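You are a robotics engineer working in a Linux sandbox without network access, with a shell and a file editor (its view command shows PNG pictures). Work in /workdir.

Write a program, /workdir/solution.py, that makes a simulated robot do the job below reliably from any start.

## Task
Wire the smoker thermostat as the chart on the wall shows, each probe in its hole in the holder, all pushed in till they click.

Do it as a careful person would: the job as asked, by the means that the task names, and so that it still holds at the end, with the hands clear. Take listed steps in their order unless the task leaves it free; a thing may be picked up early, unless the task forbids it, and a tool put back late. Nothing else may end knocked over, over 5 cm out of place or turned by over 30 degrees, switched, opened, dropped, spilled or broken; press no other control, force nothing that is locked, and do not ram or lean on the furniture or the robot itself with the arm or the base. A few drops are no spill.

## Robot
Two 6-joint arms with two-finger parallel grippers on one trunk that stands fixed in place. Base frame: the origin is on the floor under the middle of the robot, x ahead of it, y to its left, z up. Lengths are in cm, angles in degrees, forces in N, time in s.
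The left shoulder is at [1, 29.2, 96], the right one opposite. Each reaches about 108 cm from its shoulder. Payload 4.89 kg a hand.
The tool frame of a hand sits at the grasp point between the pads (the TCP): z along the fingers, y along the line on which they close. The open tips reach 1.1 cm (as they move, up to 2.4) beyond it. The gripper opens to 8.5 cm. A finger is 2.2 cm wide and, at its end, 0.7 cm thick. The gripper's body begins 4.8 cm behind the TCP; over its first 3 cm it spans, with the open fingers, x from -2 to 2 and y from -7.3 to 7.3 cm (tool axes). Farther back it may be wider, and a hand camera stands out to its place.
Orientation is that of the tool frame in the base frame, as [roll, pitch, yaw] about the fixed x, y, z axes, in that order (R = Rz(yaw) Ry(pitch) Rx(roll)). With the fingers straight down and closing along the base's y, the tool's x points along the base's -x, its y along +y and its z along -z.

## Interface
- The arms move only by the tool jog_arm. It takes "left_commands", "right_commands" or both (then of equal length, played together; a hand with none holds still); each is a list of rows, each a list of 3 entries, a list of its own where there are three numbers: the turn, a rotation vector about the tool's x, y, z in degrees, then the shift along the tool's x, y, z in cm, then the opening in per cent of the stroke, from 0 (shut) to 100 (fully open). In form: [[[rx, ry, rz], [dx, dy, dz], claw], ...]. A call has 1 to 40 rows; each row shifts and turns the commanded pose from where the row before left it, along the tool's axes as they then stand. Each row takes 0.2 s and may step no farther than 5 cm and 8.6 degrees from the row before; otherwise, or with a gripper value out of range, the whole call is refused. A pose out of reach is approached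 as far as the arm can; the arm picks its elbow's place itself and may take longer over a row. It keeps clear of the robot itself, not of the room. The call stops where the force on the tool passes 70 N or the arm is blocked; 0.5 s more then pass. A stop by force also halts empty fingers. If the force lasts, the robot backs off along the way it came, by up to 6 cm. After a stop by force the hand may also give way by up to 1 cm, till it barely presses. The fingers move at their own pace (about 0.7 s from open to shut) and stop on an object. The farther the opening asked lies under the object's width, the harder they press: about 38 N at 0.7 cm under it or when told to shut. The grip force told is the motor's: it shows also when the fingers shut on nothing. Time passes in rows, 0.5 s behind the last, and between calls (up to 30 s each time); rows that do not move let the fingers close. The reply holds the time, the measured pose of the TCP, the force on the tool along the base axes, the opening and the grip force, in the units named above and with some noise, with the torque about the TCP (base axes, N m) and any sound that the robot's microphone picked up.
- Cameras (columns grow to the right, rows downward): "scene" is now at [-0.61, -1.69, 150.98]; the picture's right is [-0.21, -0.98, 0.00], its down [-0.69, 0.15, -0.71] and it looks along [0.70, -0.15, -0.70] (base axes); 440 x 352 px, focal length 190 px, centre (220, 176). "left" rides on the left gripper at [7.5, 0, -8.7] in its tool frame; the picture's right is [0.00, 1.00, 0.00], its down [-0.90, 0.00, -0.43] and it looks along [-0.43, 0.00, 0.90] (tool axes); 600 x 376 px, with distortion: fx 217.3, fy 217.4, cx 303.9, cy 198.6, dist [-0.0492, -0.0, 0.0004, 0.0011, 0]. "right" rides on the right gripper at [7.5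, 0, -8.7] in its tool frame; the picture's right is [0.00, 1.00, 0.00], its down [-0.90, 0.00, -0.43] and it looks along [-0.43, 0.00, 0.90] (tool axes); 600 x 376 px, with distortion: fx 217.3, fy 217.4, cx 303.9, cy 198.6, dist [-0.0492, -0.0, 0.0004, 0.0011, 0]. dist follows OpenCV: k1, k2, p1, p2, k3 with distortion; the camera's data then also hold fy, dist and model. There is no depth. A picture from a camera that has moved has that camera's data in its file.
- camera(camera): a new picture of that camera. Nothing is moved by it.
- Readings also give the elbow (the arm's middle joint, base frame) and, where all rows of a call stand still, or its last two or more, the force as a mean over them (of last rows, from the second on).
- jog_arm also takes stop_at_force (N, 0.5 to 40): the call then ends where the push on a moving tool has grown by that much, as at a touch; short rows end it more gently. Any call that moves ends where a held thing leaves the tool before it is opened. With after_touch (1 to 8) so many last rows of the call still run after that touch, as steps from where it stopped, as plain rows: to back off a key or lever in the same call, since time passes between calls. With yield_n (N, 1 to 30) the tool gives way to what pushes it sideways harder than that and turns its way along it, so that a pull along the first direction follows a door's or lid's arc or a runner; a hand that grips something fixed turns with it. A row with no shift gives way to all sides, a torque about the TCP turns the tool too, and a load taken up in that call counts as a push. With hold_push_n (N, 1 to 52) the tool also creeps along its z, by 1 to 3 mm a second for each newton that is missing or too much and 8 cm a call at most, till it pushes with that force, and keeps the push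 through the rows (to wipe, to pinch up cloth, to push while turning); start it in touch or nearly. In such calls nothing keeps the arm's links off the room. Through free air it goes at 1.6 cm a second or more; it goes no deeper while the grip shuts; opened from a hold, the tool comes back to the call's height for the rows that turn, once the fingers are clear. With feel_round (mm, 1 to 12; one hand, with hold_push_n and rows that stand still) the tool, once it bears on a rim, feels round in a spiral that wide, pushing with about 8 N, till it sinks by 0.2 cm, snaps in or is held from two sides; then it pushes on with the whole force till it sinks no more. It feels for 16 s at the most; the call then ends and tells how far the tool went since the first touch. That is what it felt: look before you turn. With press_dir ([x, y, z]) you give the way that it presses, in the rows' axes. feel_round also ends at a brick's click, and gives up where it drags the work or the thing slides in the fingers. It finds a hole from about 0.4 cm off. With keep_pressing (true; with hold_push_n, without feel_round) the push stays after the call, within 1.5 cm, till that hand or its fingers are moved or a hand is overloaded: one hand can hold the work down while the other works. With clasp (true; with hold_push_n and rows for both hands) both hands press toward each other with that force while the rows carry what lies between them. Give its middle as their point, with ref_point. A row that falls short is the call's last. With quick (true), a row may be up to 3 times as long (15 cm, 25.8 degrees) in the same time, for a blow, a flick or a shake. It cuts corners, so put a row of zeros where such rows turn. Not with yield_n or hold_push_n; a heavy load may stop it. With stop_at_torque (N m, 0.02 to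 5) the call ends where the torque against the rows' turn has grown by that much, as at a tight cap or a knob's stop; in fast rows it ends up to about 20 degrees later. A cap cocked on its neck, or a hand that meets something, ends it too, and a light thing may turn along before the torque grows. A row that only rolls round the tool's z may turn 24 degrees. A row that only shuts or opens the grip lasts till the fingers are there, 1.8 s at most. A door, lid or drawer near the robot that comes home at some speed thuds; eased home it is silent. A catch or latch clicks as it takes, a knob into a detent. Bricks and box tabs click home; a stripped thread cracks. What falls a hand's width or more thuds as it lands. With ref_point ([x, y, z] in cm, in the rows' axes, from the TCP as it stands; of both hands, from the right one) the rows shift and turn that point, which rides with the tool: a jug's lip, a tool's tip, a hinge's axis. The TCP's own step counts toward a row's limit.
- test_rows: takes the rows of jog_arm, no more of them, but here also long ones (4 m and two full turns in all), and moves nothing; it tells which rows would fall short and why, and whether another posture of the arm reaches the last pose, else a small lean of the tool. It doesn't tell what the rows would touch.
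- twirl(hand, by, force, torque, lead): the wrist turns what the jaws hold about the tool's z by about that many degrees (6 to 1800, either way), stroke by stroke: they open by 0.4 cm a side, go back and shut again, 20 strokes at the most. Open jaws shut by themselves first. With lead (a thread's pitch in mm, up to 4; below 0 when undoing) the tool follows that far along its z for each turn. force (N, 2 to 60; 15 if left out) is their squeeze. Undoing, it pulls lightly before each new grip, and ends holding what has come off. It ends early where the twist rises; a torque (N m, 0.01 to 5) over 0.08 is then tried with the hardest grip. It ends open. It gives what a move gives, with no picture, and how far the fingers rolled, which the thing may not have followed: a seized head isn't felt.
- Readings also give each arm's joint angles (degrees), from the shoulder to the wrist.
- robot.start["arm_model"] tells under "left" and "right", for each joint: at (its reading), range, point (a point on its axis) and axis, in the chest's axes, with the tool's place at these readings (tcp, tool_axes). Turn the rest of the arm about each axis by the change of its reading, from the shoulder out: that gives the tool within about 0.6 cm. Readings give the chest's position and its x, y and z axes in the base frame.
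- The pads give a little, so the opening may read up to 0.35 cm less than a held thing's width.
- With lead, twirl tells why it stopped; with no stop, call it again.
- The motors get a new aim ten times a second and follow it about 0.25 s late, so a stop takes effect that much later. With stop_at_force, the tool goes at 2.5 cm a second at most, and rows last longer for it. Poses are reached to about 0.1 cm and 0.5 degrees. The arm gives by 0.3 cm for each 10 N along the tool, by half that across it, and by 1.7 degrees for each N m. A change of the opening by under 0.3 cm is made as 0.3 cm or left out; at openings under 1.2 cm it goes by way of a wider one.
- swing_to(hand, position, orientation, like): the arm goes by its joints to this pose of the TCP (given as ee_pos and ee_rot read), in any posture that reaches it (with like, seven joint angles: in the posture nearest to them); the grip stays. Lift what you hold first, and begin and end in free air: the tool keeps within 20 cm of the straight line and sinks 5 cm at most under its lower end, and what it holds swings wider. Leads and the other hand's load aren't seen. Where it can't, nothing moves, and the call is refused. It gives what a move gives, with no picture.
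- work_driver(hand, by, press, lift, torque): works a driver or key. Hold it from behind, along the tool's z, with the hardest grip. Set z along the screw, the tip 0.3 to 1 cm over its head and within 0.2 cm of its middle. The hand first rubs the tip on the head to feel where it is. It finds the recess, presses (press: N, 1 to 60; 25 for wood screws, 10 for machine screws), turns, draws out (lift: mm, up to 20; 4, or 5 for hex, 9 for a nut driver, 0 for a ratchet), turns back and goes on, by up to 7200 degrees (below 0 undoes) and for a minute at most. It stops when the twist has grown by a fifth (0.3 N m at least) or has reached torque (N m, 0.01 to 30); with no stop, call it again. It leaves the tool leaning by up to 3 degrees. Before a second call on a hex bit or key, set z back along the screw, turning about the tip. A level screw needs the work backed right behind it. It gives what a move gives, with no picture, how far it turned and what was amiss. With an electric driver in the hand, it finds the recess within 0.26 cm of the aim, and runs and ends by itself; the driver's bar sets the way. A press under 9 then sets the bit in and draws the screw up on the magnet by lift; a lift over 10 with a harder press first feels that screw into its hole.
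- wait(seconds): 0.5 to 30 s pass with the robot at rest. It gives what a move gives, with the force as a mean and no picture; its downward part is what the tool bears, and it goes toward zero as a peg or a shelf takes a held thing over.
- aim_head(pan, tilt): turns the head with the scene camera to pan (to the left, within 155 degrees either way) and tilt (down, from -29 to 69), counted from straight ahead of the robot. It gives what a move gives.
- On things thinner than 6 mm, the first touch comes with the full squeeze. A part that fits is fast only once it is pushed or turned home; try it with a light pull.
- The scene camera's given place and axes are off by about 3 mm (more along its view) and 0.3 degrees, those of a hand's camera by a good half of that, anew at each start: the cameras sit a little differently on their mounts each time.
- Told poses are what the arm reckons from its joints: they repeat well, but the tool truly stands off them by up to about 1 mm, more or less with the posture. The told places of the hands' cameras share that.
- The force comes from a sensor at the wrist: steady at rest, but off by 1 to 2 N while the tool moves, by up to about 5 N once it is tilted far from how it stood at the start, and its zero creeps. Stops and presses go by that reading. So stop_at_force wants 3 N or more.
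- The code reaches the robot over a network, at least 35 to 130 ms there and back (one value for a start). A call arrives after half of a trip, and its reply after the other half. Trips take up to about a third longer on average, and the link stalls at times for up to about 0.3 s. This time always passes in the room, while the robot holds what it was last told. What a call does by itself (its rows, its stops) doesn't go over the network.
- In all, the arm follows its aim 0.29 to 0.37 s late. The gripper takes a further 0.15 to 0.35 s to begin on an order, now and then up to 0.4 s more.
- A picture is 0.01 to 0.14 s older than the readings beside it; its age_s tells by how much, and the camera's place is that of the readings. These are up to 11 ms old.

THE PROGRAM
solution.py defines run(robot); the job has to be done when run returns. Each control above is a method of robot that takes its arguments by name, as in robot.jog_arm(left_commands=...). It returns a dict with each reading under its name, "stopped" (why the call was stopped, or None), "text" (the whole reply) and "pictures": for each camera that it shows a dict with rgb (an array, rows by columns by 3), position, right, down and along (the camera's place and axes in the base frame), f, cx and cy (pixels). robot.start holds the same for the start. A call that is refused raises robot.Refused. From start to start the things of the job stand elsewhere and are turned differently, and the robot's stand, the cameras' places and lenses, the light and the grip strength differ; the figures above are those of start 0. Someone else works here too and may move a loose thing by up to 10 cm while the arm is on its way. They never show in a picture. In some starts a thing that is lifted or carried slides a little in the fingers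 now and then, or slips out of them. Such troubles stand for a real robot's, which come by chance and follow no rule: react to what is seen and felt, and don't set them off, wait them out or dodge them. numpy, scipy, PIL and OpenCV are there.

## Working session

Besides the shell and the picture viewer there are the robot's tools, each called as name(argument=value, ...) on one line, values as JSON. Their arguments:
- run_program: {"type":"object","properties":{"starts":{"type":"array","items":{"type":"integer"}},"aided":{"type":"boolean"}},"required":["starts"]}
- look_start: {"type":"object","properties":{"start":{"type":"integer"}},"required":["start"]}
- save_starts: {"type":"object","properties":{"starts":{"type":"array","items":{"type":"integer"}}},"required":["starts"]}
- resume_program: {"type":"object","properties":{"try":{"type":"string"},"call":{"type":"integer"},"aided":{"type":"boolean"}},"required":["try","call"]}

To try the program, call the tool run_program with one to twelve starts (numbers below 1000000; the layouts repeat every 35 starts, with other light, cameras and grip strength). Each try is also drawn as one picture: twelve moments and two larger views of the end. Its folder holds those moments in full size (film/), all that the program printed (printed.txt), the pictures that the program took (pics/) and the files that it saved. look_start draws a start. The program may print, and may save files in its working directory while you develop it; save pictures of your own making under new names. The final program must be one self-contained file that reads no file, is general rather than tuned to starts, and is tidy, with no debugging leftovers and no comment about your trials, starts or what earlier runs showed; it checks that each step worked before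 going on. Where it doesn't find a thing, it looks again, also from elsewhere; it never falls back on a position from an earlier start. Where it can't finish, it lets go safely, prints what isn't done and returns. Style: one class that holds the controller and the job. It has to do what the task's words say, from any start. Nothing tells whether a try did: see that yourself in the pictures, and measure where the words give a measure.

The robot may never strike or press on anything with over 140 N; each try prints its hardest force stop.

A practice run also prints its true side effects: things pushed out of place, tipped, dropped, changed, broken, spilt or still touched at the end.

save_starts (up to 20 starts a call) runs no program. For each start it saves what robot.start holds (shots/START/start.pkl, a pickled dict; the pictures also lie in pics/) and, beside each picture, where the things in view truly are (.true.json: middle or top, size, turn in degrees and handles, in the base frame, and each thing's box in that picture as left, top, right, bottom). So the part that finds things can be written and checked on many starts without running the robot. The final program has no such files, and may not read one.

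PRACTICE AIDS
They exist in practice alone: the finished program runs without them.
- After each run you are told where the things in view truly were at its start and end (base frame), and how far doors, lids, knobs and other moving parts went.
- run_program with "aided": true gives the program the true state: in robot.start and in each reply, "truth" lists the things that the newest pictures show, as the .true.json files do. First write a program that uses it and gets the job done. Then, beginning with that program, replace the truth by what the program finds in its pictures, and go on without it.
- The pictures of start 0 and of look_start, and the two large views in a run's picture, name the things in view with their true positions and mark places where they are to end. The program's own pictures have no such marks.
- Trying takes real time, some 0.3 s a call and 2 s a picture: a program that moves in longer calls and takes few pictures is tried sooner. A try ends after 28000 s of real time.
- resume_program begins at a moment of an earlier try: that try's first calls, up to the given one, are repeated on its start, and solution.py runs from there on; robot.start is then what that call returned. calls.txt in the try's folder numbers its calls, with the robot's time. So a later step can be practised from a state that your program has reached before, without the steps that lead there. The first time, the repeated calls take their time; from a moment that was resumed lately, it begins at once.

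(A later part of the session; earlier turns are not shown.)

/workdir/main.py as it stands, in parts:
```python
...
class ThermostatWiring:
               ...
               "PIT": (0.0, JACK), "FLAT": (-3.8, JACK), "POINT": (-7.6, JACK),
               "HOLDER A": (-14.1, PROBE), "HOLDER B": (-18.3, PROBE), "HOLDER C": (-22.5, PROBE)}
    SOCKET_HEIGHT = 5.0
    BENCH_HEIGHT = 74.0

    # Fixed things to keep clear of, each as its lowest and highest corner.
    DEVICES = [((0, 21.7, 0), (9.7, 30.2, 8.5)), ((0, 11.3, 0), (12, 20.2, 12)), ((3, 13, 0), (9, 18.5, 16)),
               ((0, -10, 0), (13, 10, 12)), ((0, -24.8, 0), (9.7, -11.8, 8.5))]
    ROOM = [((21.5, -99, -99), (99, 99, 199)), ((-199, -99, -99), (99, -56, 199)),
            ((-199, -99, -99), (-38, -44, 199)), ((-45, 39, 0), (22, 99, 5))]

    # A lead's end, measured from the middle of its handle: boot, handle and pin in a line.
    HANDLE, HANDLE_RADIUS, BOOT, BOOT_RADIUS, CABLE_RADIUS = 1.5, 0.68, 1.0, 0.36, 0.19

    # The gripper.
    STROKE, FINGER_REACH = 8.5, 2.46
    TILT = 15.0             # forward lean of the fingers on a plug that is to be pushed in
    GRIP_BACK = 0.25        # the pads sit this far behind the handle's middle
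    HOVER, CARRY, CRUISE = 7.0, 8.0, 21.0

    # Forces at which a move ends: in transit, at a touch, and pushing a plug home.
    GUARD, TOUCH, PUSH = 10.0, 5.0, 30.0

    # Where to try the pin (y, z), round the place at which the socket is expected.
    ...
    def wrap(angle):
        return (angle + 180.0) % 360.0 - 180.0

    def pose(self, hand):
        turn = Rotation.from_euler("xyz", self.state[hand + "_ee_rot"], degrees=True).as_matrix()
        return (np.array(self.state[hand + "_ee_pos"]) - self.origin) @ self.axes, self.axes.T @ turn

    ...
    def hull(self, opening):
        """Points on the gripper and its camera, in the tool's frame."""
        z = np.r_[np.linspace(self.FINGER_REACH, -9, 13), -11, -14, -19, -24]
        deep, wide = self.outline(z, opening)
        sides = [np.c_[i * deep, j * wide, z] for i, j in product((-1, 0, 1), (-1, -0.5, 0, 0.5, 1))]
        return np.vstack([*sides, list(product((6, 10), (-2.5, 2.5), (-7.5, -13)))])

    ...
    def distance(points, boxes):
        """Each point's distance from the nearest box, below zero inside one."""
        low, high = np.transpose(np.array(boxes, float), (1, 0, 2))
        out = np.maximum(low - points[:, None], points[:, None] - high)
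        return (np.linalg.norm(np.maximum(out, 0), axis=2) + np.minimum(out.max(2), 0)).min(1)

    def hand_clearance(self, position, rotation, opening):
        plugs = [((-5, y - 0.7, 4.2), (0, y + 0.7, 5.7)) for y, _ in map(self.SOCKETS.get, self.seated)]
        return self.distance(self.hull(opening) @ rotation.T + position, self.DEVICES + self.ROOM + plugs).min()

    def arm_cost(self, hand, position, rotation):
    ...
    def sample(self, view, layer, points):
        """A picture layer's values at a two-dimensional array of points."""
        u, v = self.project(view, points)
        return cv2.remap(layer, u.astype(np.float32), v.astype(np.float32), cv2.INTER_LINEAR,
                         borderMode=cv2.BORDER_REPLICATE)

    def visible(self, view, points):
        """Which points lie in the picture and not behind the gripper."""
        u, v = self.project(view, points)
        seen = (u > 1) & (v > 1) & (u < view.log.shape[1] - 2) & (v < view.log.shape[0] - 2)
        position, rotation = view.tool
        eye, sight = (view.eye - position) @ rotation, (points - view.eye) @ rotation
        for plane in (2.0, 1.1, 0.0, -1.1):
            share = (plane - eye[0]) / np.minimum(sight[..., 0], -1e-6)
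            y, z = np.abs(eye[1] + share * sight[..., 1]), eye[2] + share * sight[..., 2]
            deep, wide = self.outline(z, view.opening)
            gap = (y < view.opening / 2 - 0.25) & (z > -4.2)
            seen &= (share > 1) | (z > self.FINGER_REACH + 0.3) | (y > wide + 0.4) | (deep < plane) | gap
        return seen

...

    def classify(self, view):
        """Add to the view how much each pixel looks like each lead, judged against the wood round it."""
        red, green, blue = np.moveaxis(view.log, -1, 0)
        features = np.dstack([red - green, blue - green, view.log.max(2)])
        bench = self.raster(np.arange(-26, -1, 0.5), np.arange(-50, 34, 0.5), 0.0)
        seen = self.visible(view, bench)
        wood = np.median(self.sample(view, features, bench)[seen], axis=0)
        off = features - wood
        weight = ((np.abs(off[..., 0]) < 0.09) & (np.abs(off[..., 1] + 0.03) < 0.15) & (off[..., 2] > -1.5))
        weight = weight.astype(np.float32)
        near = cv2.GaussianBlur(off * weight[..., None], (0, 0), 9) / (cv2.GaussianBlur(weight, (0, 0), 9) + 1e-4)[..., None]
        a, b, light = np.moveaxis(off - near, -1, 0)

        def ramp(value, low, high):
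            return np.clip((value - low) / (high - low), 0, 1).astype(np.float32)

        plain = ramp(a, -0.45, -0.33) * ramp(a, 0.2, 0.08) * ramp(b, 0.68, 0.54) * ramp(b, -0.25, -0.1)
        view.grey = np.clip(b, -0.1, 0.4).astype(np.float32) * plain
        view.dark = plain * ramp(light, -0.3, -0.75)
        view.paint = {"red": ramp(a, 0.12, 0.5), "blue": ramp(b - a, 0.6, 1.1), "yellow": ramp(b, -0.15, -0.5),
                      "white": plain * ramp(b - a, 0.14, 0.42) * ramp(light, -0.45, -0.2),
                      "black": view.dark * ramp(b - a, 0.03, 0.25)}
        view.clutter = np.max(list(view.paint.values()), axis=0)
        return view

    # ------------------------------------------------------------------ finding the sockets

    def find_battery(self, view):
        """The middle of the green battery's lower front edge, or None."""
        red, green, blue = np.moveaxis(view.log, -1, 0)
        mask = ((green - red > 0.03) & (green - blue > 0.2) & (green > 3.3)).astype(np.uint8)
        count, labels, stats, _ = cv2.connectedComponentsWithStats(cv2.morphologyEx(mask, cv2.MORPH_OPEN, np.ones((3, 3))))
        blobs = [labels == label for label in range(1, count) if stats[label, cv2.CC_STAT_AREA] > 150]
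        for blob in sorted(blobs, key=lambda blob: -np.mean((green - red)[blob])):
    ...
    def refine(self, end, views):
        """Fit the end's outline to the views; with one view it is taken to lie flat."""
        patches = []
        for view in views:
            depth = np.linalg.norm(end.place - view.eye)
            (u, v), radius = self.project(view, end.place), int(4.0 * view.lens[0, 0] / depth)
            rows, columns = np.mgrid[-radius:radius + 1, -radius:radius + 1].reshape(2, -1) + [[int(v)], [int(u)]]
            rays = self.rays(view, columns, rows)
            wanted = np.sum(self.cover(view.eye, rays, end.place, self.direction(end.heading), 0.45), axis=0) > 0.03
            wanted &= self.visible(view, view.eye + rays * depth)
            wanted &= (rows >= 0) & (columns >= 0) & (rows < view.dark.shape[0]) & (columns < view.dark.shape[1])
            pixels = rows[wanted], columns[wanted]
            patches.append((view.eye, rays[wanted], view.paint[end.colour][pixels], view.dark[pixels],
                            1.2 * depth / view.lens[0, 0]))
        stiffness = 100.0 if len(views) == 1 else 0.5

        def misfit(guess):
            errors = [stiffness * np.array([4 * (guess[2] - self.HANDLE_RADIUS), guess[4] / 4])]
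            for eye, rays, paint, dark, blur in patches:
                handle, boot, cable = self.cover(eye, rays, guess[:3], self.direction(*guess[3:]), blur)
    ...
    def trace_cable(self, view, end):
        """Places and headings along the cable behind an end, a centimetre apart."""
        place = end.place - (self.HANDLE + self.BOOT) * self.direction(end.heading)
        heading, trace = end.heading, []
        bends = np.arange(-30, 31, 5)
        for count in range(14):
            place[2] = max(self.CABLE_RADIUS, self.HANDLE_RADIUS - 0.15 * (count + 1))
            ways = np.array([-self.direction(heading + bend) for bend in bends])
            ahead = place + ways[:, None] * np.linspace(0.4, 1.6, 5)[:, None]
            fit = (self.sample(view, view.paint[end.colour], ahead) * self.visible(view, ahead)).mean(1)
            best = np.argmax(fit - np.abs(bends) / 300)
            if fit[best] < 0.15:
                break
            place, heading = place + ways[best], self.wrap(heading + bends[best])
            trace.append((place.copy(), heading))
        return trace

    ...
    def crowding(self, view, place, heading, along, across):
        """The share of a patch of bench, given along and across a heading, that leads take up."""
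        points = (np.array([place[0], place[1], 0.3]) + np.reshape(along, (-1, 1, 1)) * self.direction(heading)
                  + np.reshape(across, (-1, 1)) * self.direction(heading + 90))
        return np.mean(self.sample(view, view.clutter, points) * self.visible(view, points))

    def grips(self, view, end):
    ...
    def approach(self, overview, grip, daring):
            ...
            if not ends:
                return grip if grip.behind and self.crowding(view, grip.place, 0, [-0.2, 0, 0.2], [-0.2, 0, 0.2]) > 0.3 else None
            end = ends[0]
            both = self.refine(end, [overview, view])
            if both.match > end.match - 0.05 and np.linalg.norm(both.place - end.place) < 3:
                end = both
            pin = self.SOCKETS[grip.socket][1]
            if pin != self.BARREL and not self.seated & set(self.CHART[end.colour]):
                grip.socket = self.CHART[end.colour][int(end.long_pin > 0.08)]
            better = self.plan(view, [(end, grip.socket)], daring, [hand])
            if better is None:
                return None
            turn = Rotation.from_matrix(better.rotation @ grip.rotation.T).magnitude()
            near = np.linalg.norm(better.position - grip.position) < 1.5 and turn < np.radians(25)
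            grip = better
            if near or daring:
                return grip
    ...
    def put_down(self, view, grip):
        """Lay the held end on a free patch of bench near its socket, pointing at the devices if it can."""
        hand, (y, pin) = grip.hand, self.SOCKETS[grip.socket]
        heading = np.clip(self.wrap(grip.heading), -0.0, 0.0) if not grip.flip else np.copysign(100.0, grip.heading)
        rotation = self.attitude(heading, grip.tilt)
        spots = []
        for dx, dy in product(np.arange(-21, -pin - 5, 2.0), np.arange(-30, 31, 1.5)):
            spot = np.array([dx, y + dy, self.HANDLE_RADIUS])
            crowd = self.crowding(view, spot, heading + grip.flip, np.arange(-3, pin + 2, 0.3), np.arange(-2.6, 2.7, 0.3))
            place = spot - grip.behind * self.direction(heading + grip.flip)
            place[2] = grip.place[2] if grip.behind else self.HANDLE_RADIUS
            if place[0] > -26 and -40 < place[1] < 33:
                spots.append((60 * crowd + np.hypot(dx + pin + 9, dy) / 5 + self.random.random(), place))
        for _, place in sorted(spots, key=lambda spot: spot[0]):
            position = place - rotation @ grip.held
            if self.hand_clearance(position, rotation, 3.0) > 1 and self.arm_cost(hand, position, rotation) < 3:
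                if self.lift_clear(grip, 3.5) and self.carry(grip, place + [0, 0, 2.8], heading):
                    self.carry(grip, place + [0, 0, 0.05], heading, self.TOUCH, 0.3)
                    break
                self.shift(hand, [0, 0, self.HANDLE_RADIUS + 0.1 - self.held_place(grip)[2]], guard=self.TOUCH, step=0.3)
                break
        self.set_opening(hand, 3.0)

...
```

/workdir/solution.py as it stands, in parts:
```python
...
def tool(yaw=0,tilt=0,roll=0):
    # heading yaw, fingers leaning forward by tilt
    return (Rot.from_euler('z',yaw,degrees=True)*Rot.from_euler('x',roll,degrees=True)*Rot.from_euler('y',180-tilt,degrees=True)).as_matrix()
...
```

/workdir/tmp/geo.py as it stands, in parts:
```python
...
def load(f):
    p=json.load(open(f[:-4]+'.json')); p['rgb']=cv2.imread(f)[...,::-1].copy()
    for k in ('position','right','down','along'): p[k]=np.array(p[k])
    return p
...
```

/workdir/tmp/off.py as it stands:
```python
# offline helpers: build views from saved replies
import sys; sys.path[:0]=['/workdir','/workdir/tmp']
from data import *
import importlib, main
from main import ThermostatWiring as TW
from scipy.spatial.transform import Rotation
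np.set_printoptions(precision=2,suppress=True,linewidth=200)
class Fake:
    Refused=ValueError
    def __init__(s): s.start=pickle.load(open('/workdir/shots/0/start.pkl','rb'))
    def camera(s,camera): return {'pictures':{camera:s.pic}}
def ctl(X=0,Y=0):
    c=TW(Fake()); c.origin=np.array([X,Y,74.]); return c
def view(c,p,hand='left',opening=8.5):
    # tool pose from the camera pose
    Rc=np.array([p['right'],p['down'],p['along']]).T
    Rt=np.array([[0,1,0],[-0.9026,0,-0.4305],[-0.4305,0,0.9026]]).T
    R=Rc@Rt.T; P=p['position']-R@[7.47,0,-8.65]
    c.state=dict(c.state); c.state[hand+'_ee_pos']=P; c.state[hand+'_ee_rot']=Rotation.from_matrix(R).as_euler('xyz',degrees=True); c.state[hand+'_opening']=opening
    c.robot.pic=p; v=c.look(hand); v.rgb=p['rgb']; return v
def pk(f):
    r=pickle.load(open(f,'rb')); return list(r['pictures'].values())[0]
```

View /workdir/tmp/a.png

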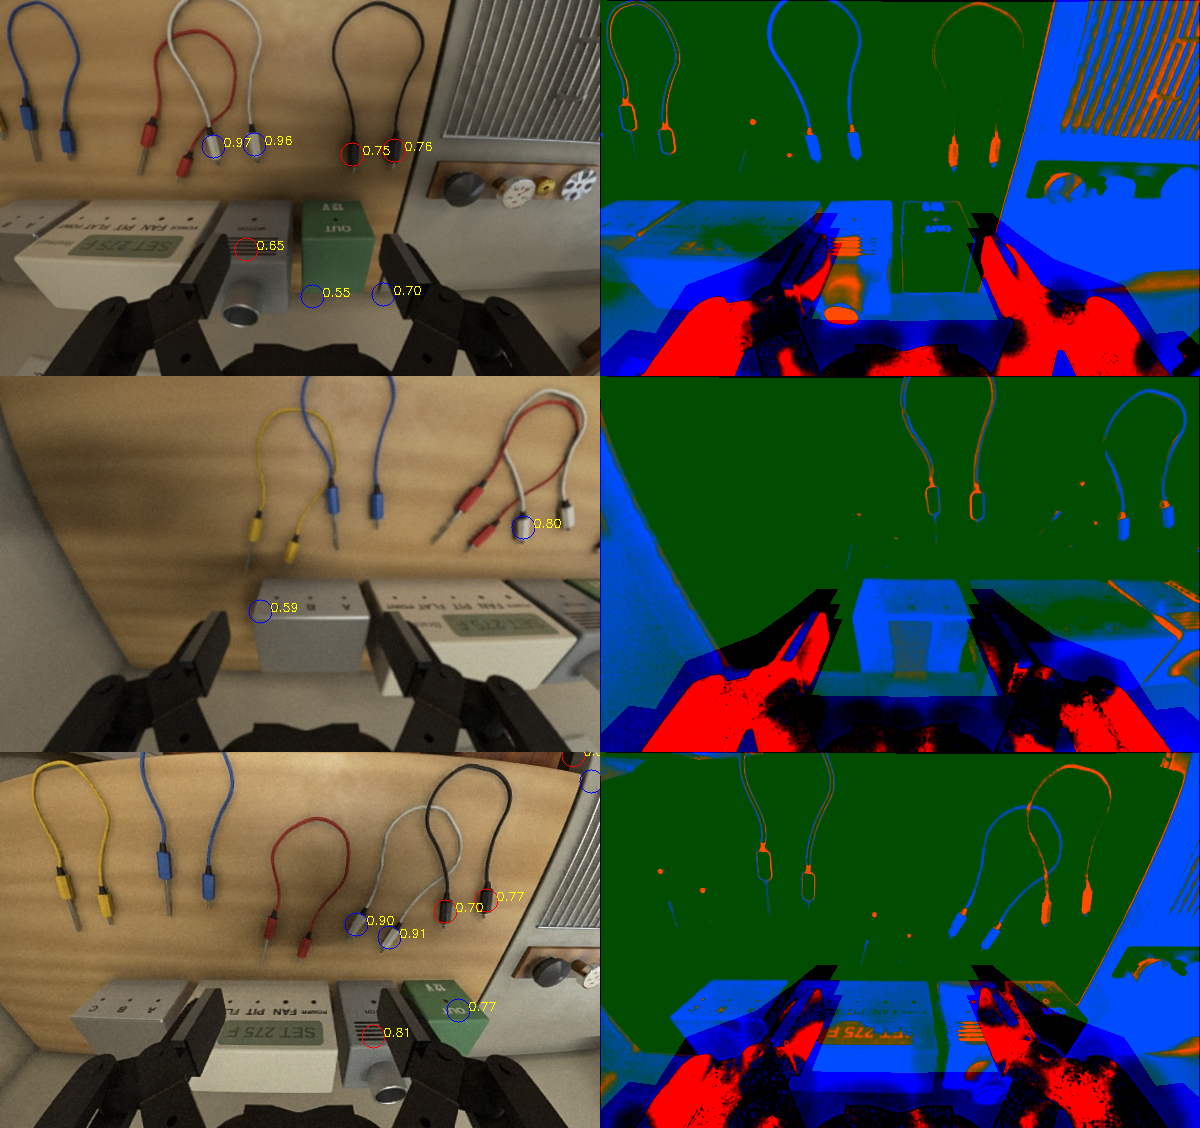

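```bash
cd /workdir && python3 - <<'EOF'
s=open('main.py').read()
old=s[s.index("    def classify(self, view):"):s.index("    # ------------------------------------------------------------------ finding the sockets")]
new='''    def open_bench(self, view):
        """The pixels that show the bench top or what lies on it, rather than a device or the gripper."""
        rows, columns = np.indices(view.log.shape[:2])
        rays = self.rays(view, columns.ravel(), rows.ravel())
        points = view.eye + rays * (view.eye[2] - self.HANDLE_RADIUS) / np.maximum(-rays[:, 2:], 1e-3)
        seen = self.visible(view, points) & (self.distance(points, [self.BENCH]) < 0)
        for low, high in self.DEVICES + self.seated_plugs():
            planes = (np.array([np.subtract(low, 0.25), np.add(high, 0.25)])[:, None] - view.eye) / (rays + 1e-9)
            seen &= planes.min(0).max(1) > planes.max(0).min(1)
        return seen.reshape(rows.shape).astype(np.float32)

    def classify(self, view):
        """Add to the view how much each pixel looks like each lead, judged against the wood round it."""
        view.bench = self.open_bench(view)
        red, green, blue = np.moveaxis(view.log, -1, 0)
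        features = np.dstack([red - green, blue - green, view.log.max(2)])
        off = features - np.median(features[view.bench > 0], axis=0)
        wood = view.bench * (np.abs(off[..., 0]) < 0.09) * (np.abs(off[..., 1] + 0.03) < 0.15) * (off[..., 2] > -1.5)
        near = cv2.GaussianBlur(off * wood[..., None], (0, 0), 9) / (cv2.GaussianBlur(wood, (0, 0), 9) + 1e-4)[..., None]
        a, b, light = np.moveaxis(off - near, -1, 0)

        def ramp(value, low, high):
            return np.clip((value - low) / (high - low), 0, 1).astype(np.float32) * view.bench

        plain = ramp(a, -0.45, -0.33) * ramp(a, 0.2, 0.08) * ramp(b, 0.68, 0.54) * ramp(b, -0.25, -0.1)
        view.grey = np.clip(b, -0.1, 0.4).astype(np.float32) * plain
        view.dark = plain * ramp(light, -0.3, -0.75)
        view.paint = {"red": ramp(a, 0.12, 0.5), "blue": ramp(b - a, 0.6, 1.1), "yellow": ramp(b, -0.15, -0.5),
                      "white": plain * ramp(b - a, 0.14, 0.42) * ramp(light, -0.45, -0.2),
                      "black": view.dark * ramp(b - a, 0.03, 0.25)}
        view.clutter = np.max(list(view.paint.values()), axis=0)
        return view

'''
s=s.replace(old,new)
s=s.replace('''    ROOM = [(''','''    BENCH = ((-28, -54, -9), (20.5, 36.1, 9))
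    ROOM = [(''')
s=s.replace('''        return cv2.remap(layer, u.astype(np.float32), v.astype(np.float32), cv2.INTER_LINEAR,
                         borderMode=cv2.BORDER_REPLICATE)
''','''        return cv2.remap(layer, u.astype(np.float32), v.astype(np.float32), cv2.INTER_LINEAR)
''')
s=s.replace('''    def hand_clearance(self, position, rotation, opening):
        plugs = [((-5, y - 0.7, 4.2), (0, y + 0.7, 5.7)) for y, _ in map(self.SOCKETS.get, self.seated)]
        return self.distance(self.hull(opening) @ rotation.T + position, self.DEVICES + self.ROOM + plugs).min()
''','''    def seated_plugs(self):
        return [((-4.5, y - 0.7, 4.2), (0, y + 0.7, 5.7)) for y, _ in map(self.SOCKETS.get, self.seated)]

    def hand_clearance(self, position, rotation, opening):
        points = self.hull(opening) @ rotation.T + position
        return self.distance(points, self.DEVICES + self.ROOM + self.seated_plugs()).min()
''')
s=s.replace('''        seen = self.visible(view, bench)
        paint, dark = (self.sample(view, layer, bench) * seen for layer in (view.paint[colour], view.dark))
''','''        paint, dark = (self.sample(view, layer, bench) for layer in (view.paint[colour], view.dark))
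''')
s=s.replace('''            wanted &= self.visible(view, view.eye + rays * depth)
            wanted &= (rows >= 0) & (columns >= 0) & (rows < view.dark.shape[0]) & (columns < view.dark.shape[1])
''','''            wanted &= view.bench[rows.clip(0, len(view.bench) - 1), columns.clip(0, len(view.bench.T) - 1)] > 0
''')
s=s.replace('''            fit = (self.sample(view, view.paint[end.colour], ahead) * self.visible(view, ahead)).mean(1)
''','''            fit = self.sample(view, view.paint[end.colour], ahead).mean(1)
''')
s=s.replace('''        return np.mean(self.sample(view, view.clutter, points) * self.visible(view, points))
''','''        return np.mean(self.sample(view, view.clutter, points))
''')
s=s.replace("gap = (y < view.opening / 2 - 0.25) & (z > -4.2)","gap = (y < view.opening / 2 - 0.25) & (z > -3.6)")
open('main.py','w').write(s)
EOF
python3 tmp/t.py
```

```text
0 battery err [ 0.31 -0.06  0.  ] 
2 battery err [0.29 0.34 0.  ] 
5 battery err [ 0.49 -0.02  0.  ] 
11 battery err [ 0.86 -0.29  0.  ] left [15, 7] [-0.12 -0.07  0.04  0.14] right [16, 10] [-0.2  -0.18  0.   -0.02] 
17 battery err [ 0.64 -0.36  0.  ] 
23 battery err [0.39 0.18 0.  ] left [17, 8] [ 0.12  0.03 -0.31  0.25] right [15, 10] [ 0.08  0.12  0.15 -0.  ] 
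25 battery err [ 0.57 -0.03  0.  ] left [12, 11] [-0.26 -0.09  0.23  0.14] right [12, 12] [-0.31 -0.09 -0.36 -0.06] 
28 battery err [ 0.88 -0.52  0.  ] 
11 o_left0 4.9s blu1.4 d0.15 h-1 m0.97 p0.01 | red5.0 d0.13 h-2 m0.99 p0.17 | red1.4 d0.12 h0 m0.97 p0.02 | whi1.0 d0.19 h-2 m0.97 p0.00 | whi1.0 d0.13 h1 m0.96 p0.01 | bla1.0 d0.16 h0 m0.77 p0.01 | bla1.0 d0.21 h-1 m0.75 p0.01
11 o_left1 6.6s blu5.0 d0.10 h-3 m0.96 p0.16 | blu1.4 d0.16 h-0 m0.96 p0.01 | yel5.0 d0.14 h-0 m0.96 p0.22 | yel1.4 d0.18 h-1 m0.96 p0.01 | red5.0 d0.12 h-1 m0.96 p0.16 | red1.4 d0.12 h1 m0.96 p0.05 | whi1.0 d0.11 h0 m0.96 p0.02 | whi1.0 d0.06 h2 m0.95 p0.02 | bla1.0 d0.08 h2 m0.68 p0.01 | bla1.0 d0.10 h2 m0.65 p0.01
11 o_right0 6.7s blu1.4 d0.29 h2 m0.90 p0.01 | blu5.0 d0.21 h-0 m0.88 p0.10 | yel5.0 d0.31 h-3 m0.92 p0.16 | yel1.4 d0.35 h0 m0.88 p0.01 | red1.4 d0.26 h3 m0.95 p0.01 | red5.0 d0.27 h0 m0.93 p0.13 | whi1.0 d0.05 h6 m0.75 p0.01
11 o_right1 7.0s blu5.0 d0.14 h-2 m0.93 p0.14 | blu1.4 d0.24 h1 m0.88 p0.00 | yel5.0 d0.21 h-1 m0.78 p0.25 | yel1.4 d0.38 h-4 m0.71 p0.01 | red5.0 d0.18 h-1 m0.96 p0.09 | red1.4 d0.18 h2 m0.95 p0.01 | whi1.0 d0.13 h2 m0.88 p0.01 | whi1.0 d0.10 h4 m0.86 p0.00 | bla1.0 d0.10 h3 m0.63 p0.01
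23 o_left0 4.8s blu1.4 d0.39 h-1 m0.97 p0.00 | red5.0 d0.33 h-3 m1.00 p0.16 | red1.4 d0.28 h-0 m0.97 p0.01 | whi1.0 d0.13 h0 m0.94 p0.01 | whi1.0 d0.20 h-1 m0.92 p0.01 | bla1.0 d0.14 h0 m0.81 p0.00 | bla1.0 d0.16 h-0 m0.78 p0.03
23 o_left1 6.6s blu5.0 d0.33 h-2 m0.96 p0.19 | blu1.4 d0.18 h-0 m0.95 p0.01 | yel1.4 d0.48 h-1 m0.99 p0.00 | yel5.0 d0.53 h-3 m0.99 p0.18 | red1.4 d0.09 h2 m0.96 p0.03 | red5.0 d0.11 h-2 m0.95 p0.13 | whi1.0 d0.09 h0 m0.94 p0.02 | whi1.0 d0.13 h1 m0.93 p0.01 | bla1.0 d0.39 h-1 m0.74 p0.01 | bla1.0 d0.35 h2 m0.74 p0.00
23 o_right0 6.6s blu1.4 d0.29 h1 m0.90 p0.01 | blu5.0 d0.35 h-1 m0.89 p0.11 | yel1.4 d0.30 h1 m0.95 p0.00 | yel5.0 d0.36 h-1 m0.95 p0.19 | red5.0 d0.36 h-1 m0.97 p0.10 | red1.4 d0.41 h3 m0.95 p0.01 | whi1.0 d0.64 h3 m0.80 p0.01 | whi1.0 d0.59 h4 m0.77 p0.01
23 o_right1 5.7s blu5.0 d0.29 h-2 m0.95 p0.19 | blu1.4 d0.26 h0 m0.92 p0.01 | yel1.4 d0.23 h-0 m0.98 p0.00 | yel5.0 d0.29 h-2 m0.97 p0.16 | red5.0 d0.31 h-1 m0.97 p0.08 | red1.4 d0.33 h2 m0.96 p0.01 | whi1.0 d0.50 h1 m0.91 p0.01 | whi1.0 d0.44 h3 m0.91 p0.02 | bla1.0 d0.61 h4 m0.63 p0.00 | bla1.0 d0.54 h4 m0.61 p0.01
25 o_left0 4.0s blu1.4 d0.38 h-0 m0.98 p0.01 | blu5.0 d0.46 h-3 m0.97 p0.19 | red5.0 d0.38 h-2 m1.00 p0.18 | red5.0 d5.19 h0 m0.97 p0.01 | whi1.0 d0.33 h-1 m0.93 p0.01 | whi1.0 d0.30 h1 m0.92 p0.02 | bla1.0 d0.19 h-1 m0.81 p0.01 | bla1.0 d0.16 h1 m0.76 p0.01
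25 o_left1 6.8s blu5.0 d0.31 h-2 m0.97 p0.19 | blu1.4 d0.25 h0 m0.96 p0.01 | yel5.0 d0.41 h-1 m0.99 p0.19 | yel1.4 d0.38 h-1 m0.99 p0.01 | red5.0 d5.24 h2 m0.96 p0.00 | red5.0 d0.23 h-1 m0.94 p0.17 | whi1.0 d0.16 h3 m0.90 p0.01 | whi1.0 d0.18 h1 m0.89 p0.01 | bla1.0 d0.16 h3 m0.77 p0.01 | bla1.0 d0.21 h0 m0.70 p0.00
25 o_right0 6.2s blu1.4 d0.46 h2 m0.91 p0.01 | blu5.0 d0.38 h-1 m0.90 p0.12 | yel5.0 d0.43 h-3 m0.95 p0.14 | yel1.4 d0.39 h1 m0.95 p0.01 | red5.0 d4.70 h4 m0.97 p0.01 | red5.0 d0.61 h0 m0.97 p0.11 | whi1.0 d0.43 h7 m0.81 p0.00
25 o_right1 6.3s blu5.0 d0.31 h-2 m0.91 p0.13 | blu1.4 d0.35 h1 m0.88 p0.01 | yel1.4 d0.35 h-1 m0.87 p0.01 | yel5.0 d0.38 h-4 m0.64 p0.18 | red5.0 d0.41 h-1 m0.97 p0.10 | red5.0 d4.93 h2 m0.96 p0.00 | whi1.0 d0.33 h3 m0.87 p0.01 | whi1.0 d0.39 h6 m0.85 p0.00 | bla1.0 d0.44 h6 m0.69 p0.01 | bla1.0 d0.35 h3 m0.66 p0.00
```

```bash
cd /workdir && python3 - <<'EOF'
s=open('main.py').read()
s=s.replace("heading = np.clip(self.wrap(grip.heading), -0.0, 0.0) if not grip.flip else np.copysign(100.0, grip.heading)","heading = np.copysign(max(100.0, abs(grip.heading)), grip.heading) if grip.flip else 0.0")
s=s.replace("end.long_pin > 0.08","end.long_pin > self.PROBE_SIGN")
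s=s.replace('''    # The gripper.
''','''    PROBE_SIGN = 0.065      # least contrast of a probe's rod against the wood

    # The gripper.
''')
open('main.py','w').write(s)
EOF
cat > tmp/dev.py <<'EOF'


# ---------------------------------------------------------------- dev layer (not part of the final program)
import pickle, traceback, time
np.set_printoptions(precision=2, suppress=True, linewidth=200)
LOG = open("log.txt", "w")
def log(*a):
    print(*a, file=LOG, flush=True)

class Spy:
    def __init__(s, robot):
        s.r = robot; s.start = robot.start; s.Refused = robot.Refused; s.n = 0; s.pic = -1; s.truth = None
    def __getattr__(s, name):
        f = getattr(s.r, name)
        def call(**k):
            r = f(**k); s.n += 1
            if name == "camera":
                s.pic += 1; s.last = r; s.truth = r.get("truth")
            return r
        return call

def true_ends(c):
    o = []
    T = c.robot.truth
    if isinstance(T, dict): T = T.get("things", [])
    for t in T or []:
        col, k = (t["name"].split() + [""])[:2]
        if k in ("plug", "probe"):
            h = np.radians(t["yaw"] + 90); d = np.array([np.cos(h), np.sin(h), 0]); pin = round(t["size"][2] - 4, 1)
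            o.append(dict(col=col, pin=pin, c=(np.array(t["centre"]) + d * (1 - pin) / 2 - c.origin) @ c.axes, h=t["yaw"] + 90, tilt=t["tilt"]))
    return o

def show(x):
    if isinstance(x, SimpleNamespace) and hasattr(x, "rotation"):
        return (f"grip[{getattr(x,'hand','?')} {x.end.colour}->{getattr(x,'socket','?')} at {x.place} h{x.heading:.0f} skew{ThermostatWiring.wrap(x.heading-x.flip-x.end.heading):.0f} t{x.tilt:.0f} "
                f"flip{x.flip} behind{x.behind} op{x.opening} direct{int(x.direct)} cost{x.cost:.1f}]")
    if isinstance(x, SimpleNamespace) and hasattr(x, "match"):
        return f"end[{x.colour} {x.place} h{x.heading:.0f} p{x.pitch:.0f} m{x.match:.2f} pin{x.long_pin:.2f}]"
    if isinstance(x, SimpleNamespace): return "view"
    if isinstance(x, (list, tuple)): return "(" + ", ".join(map(show, x)) + ")"
    return str(x)

class Dev(ThermostatWiring):
    def jog(s, hand, steps, **o):
        ok = super().jog(hand, steps, **o)
        p, R = s.pose(hand); st = s.state
        log(f"   . #{s.robot.n} t{st['clock']:.0f} {hand[0]} n{len(steps)} g{o.get('stop_at_force','-')} p{p} h{np.degrees(np.arctan2(-R[0,1],R[1,1])):.0f} F{np.round(st[hand+'_contact_force'],1)} op{st[hand+'_opening']:.2f}",
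            ("STOP " + str(st["stopped"])[:60]) if st["stopped"] else "", st.get("heard") or "")
        return ok
    def look(s, hand):
        v = super().look(hand)
        v.id = s.robot.pic
        pickle.dump(dict(pic=s.robot.last["pictures"][hand], hand=hand, state={k: x for k, x in s.state.items() if k not in ("pictures",)},
                         origin=s.origin, axes=s.axes, seated=set(s.seated), truth=s.robot.truth), open(f"v{v.id:03d}.pkl", "wb"))
        log(f"  look v{v.id:03d} #{s.robot.n} {hand} {v.tool[0]}")
        return v
    def find_ends(s, views, colour, *a):
        E = super().find_ends(views, colour, *a)
        T = [t for t in true_ends(s) if t["col"] == colour]
        for e in E:
            x = ""
            if T:
                t = min(T, key=lambda t: np.linalg.norm(t["c"] - e.place))
                x = f"true pin{t['pin']} err{e.place - t['c']} dh{s.wrap(e.heading - t['h']):.0f} tilt{t['tilt']}"
            log("  found", show(e), x)
        if not E: log("  found nothing", colour, [(t["c"], t["h"]) for t in T])
        return E

def traced(name):
    base = getattr(ThermostatWiring, name)
    def f(s, *a, **k):
        if name not in QUIET: log(f"> {name} #{s.robot.n}", *map(show, a))
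        r = base(s, *a, **k)
        log(f"< {name} #{s.robot.n}", show(r))
        return r
    setattr(Dev, name, f)
QUIET = ("plan", "fit_sockets", "find_battery", "approach", "pick", "push_home")
for name in "wire search plan approach pick insert push_home put_down fit_sockets find_battery locate inspect reseat".split():
    if hasattr(ThermostatWiring, name): traced(name)

def run(robot):
    c = Dev(Spy(robot))
    try:
        c.run()
    except Exception:
        traceback.print_exc(); log(traceback.format_exc())
    log("origin", c.origin, c.socket_shift)
    print("calls", c.robot.n, "pics", c.robot.pic + 1, "clock", c.state["clock"])
EOF
cat > mk.sh <<'EOF'
#!/bin/bash
cd /workdir; cat main.py tmp/dev.py > solution.py; python3 -c "import ast;ast.parse(open('solution.py').read())"
EOF
chmod +x mk.sh; ./mk.sh; python3 -c "
import pickle; s=pickle.load(open('shots/0/start.pkl','rb')); print(s['arm_model']['left']['range'], s['arm_model']['right']['range'], s.keys())"
```

```text
[[-170.0, 170.0], [-95.0, 112.0], [0.0, 0.0], [2.0, 164.0], [-66.0, 273.0], [-170.0, 170.0], [-175.0, 175.0]] [[-170.0, 170.0], [-95.0, 112.0], [0.0, 0.0], [2.0, 164.0], [-66.0, 273.0], [-170.0, 170.0], [-175.0, 175.0]] dict_keys(['stopped', 'text', 'clock', 'left_ee_pos', 'left_ee_rot', 'left_contact_force', 'left_ft_torque', 'left_opening', 'left_grasp_force', 'left_joint angles', 'left_elbow', 'right_ee_pos', 'right_ee_rot', 'right_contact_force', 'right_ft_torque', 'right_opening', 'right_grasp_force', 'right_joint angles', 'right_elbow', 'chest position', 'chest axes', 'head pan, tilt', 'pictures', 'arm_model'])
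```

run_program(starts=[11], aided=true)

```text
start 11: the program ran to its end; ended at 1351 s after 606 calls; force stops 0; side effects: none; picture: runs/009_start11/film.png
truly, at the start (base frame, cm): black lead middle [71.2, 10.8, 74.3]; black plug middle [80.4, 14.4, 74.7], turned -84.0 degrees; black plug middle [81.0, 9.3, 74.7], turned -84.0 degrees; white lead middle [70.3, -6.2, 74.3]; white plug middle [79.7, -3.1, 74.7], turned -87.0 degrees; white plug middle [80.0, -8.2, 74.7], turned -87.0 degrees; red lead middle [73.0, -9.2, 74.3]; red plug middle [82.8, -12.8, 74.7], turned -124.0 degrees; red probe middle [80.1, -17.2, 74.7], turned -123.0 degrees; blue lead middle [68.7, -26.6, 74.3]; blue plug middle [79.0, -27.9, 74.7], turned -111.0 degrees; blue probe middle [77.4, -32.9, 74.7], turned -111.0 degrees; yellow lead middle [65.3, -38.9, 74.3]; yellow plug middle [75.6, -37.8, 74.7], turned -98.0 degrees; yellow probe middle [75.2, -43.0, 74.7], turned -98.0 degrees; drip pan middle [53.2, 30.2, 76.1], turned 0.0 degrees
truly, at the end (base frame, cm): black lead middle [69.7, -11.0, 74.3]; black plug middle [77.2, -12.9, 74.7], turned -99.0 degrees; black plug middle [72.9, -1.1, 74.7], turned -15.0 degrees; white lead middle [79.6, -12.8, 76.8]; white plug middle [86.3, -3.2, 78.9], turned -89.0 degrees; white plug middle [86.5, -15.2, 79.0], turned -90.0 degrees; red lead middle [79.0, -28.3, 80.6]; red plug middle [86.7, -19.0, 79.0], turned -90.0 degrees; red probe middle [88.5, -37.2, 79.0], turned 90.0 degrees; blue lead middle [78.9, -33.2, 76.8]; blue plug middle [86.6, -22.8, 79.0], turned -89.0 degrees; blue probe middle [88.5, -41.4, 79.0], turned -90.0 degrees; yellow lead middle [78.7, -32.2, 76.8]; yellow plug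 middle [86.6, -26.5, 79.0], turned -91.0 degrees; yellow probe middle [88.5, -33.0, 79.0], turned -90.0 degrees; drip pan middle [53.2, 30.2, 76.1], turned 0.0 degrees
blue lead: clicked into HOLDER C
blue lead: clicked into FLAT
yellow lead: clicked into HOLDER A
yellow lead: clicked into POINT
red lead: clicked into PIT
red lead: clicked into HOLDER B
white lead: clicked into BLOWER
white lead: clicked into FAN
not done: black lead in POWER, black lead in BATTERY
calls 606 pics 70 clock 1350.8
```

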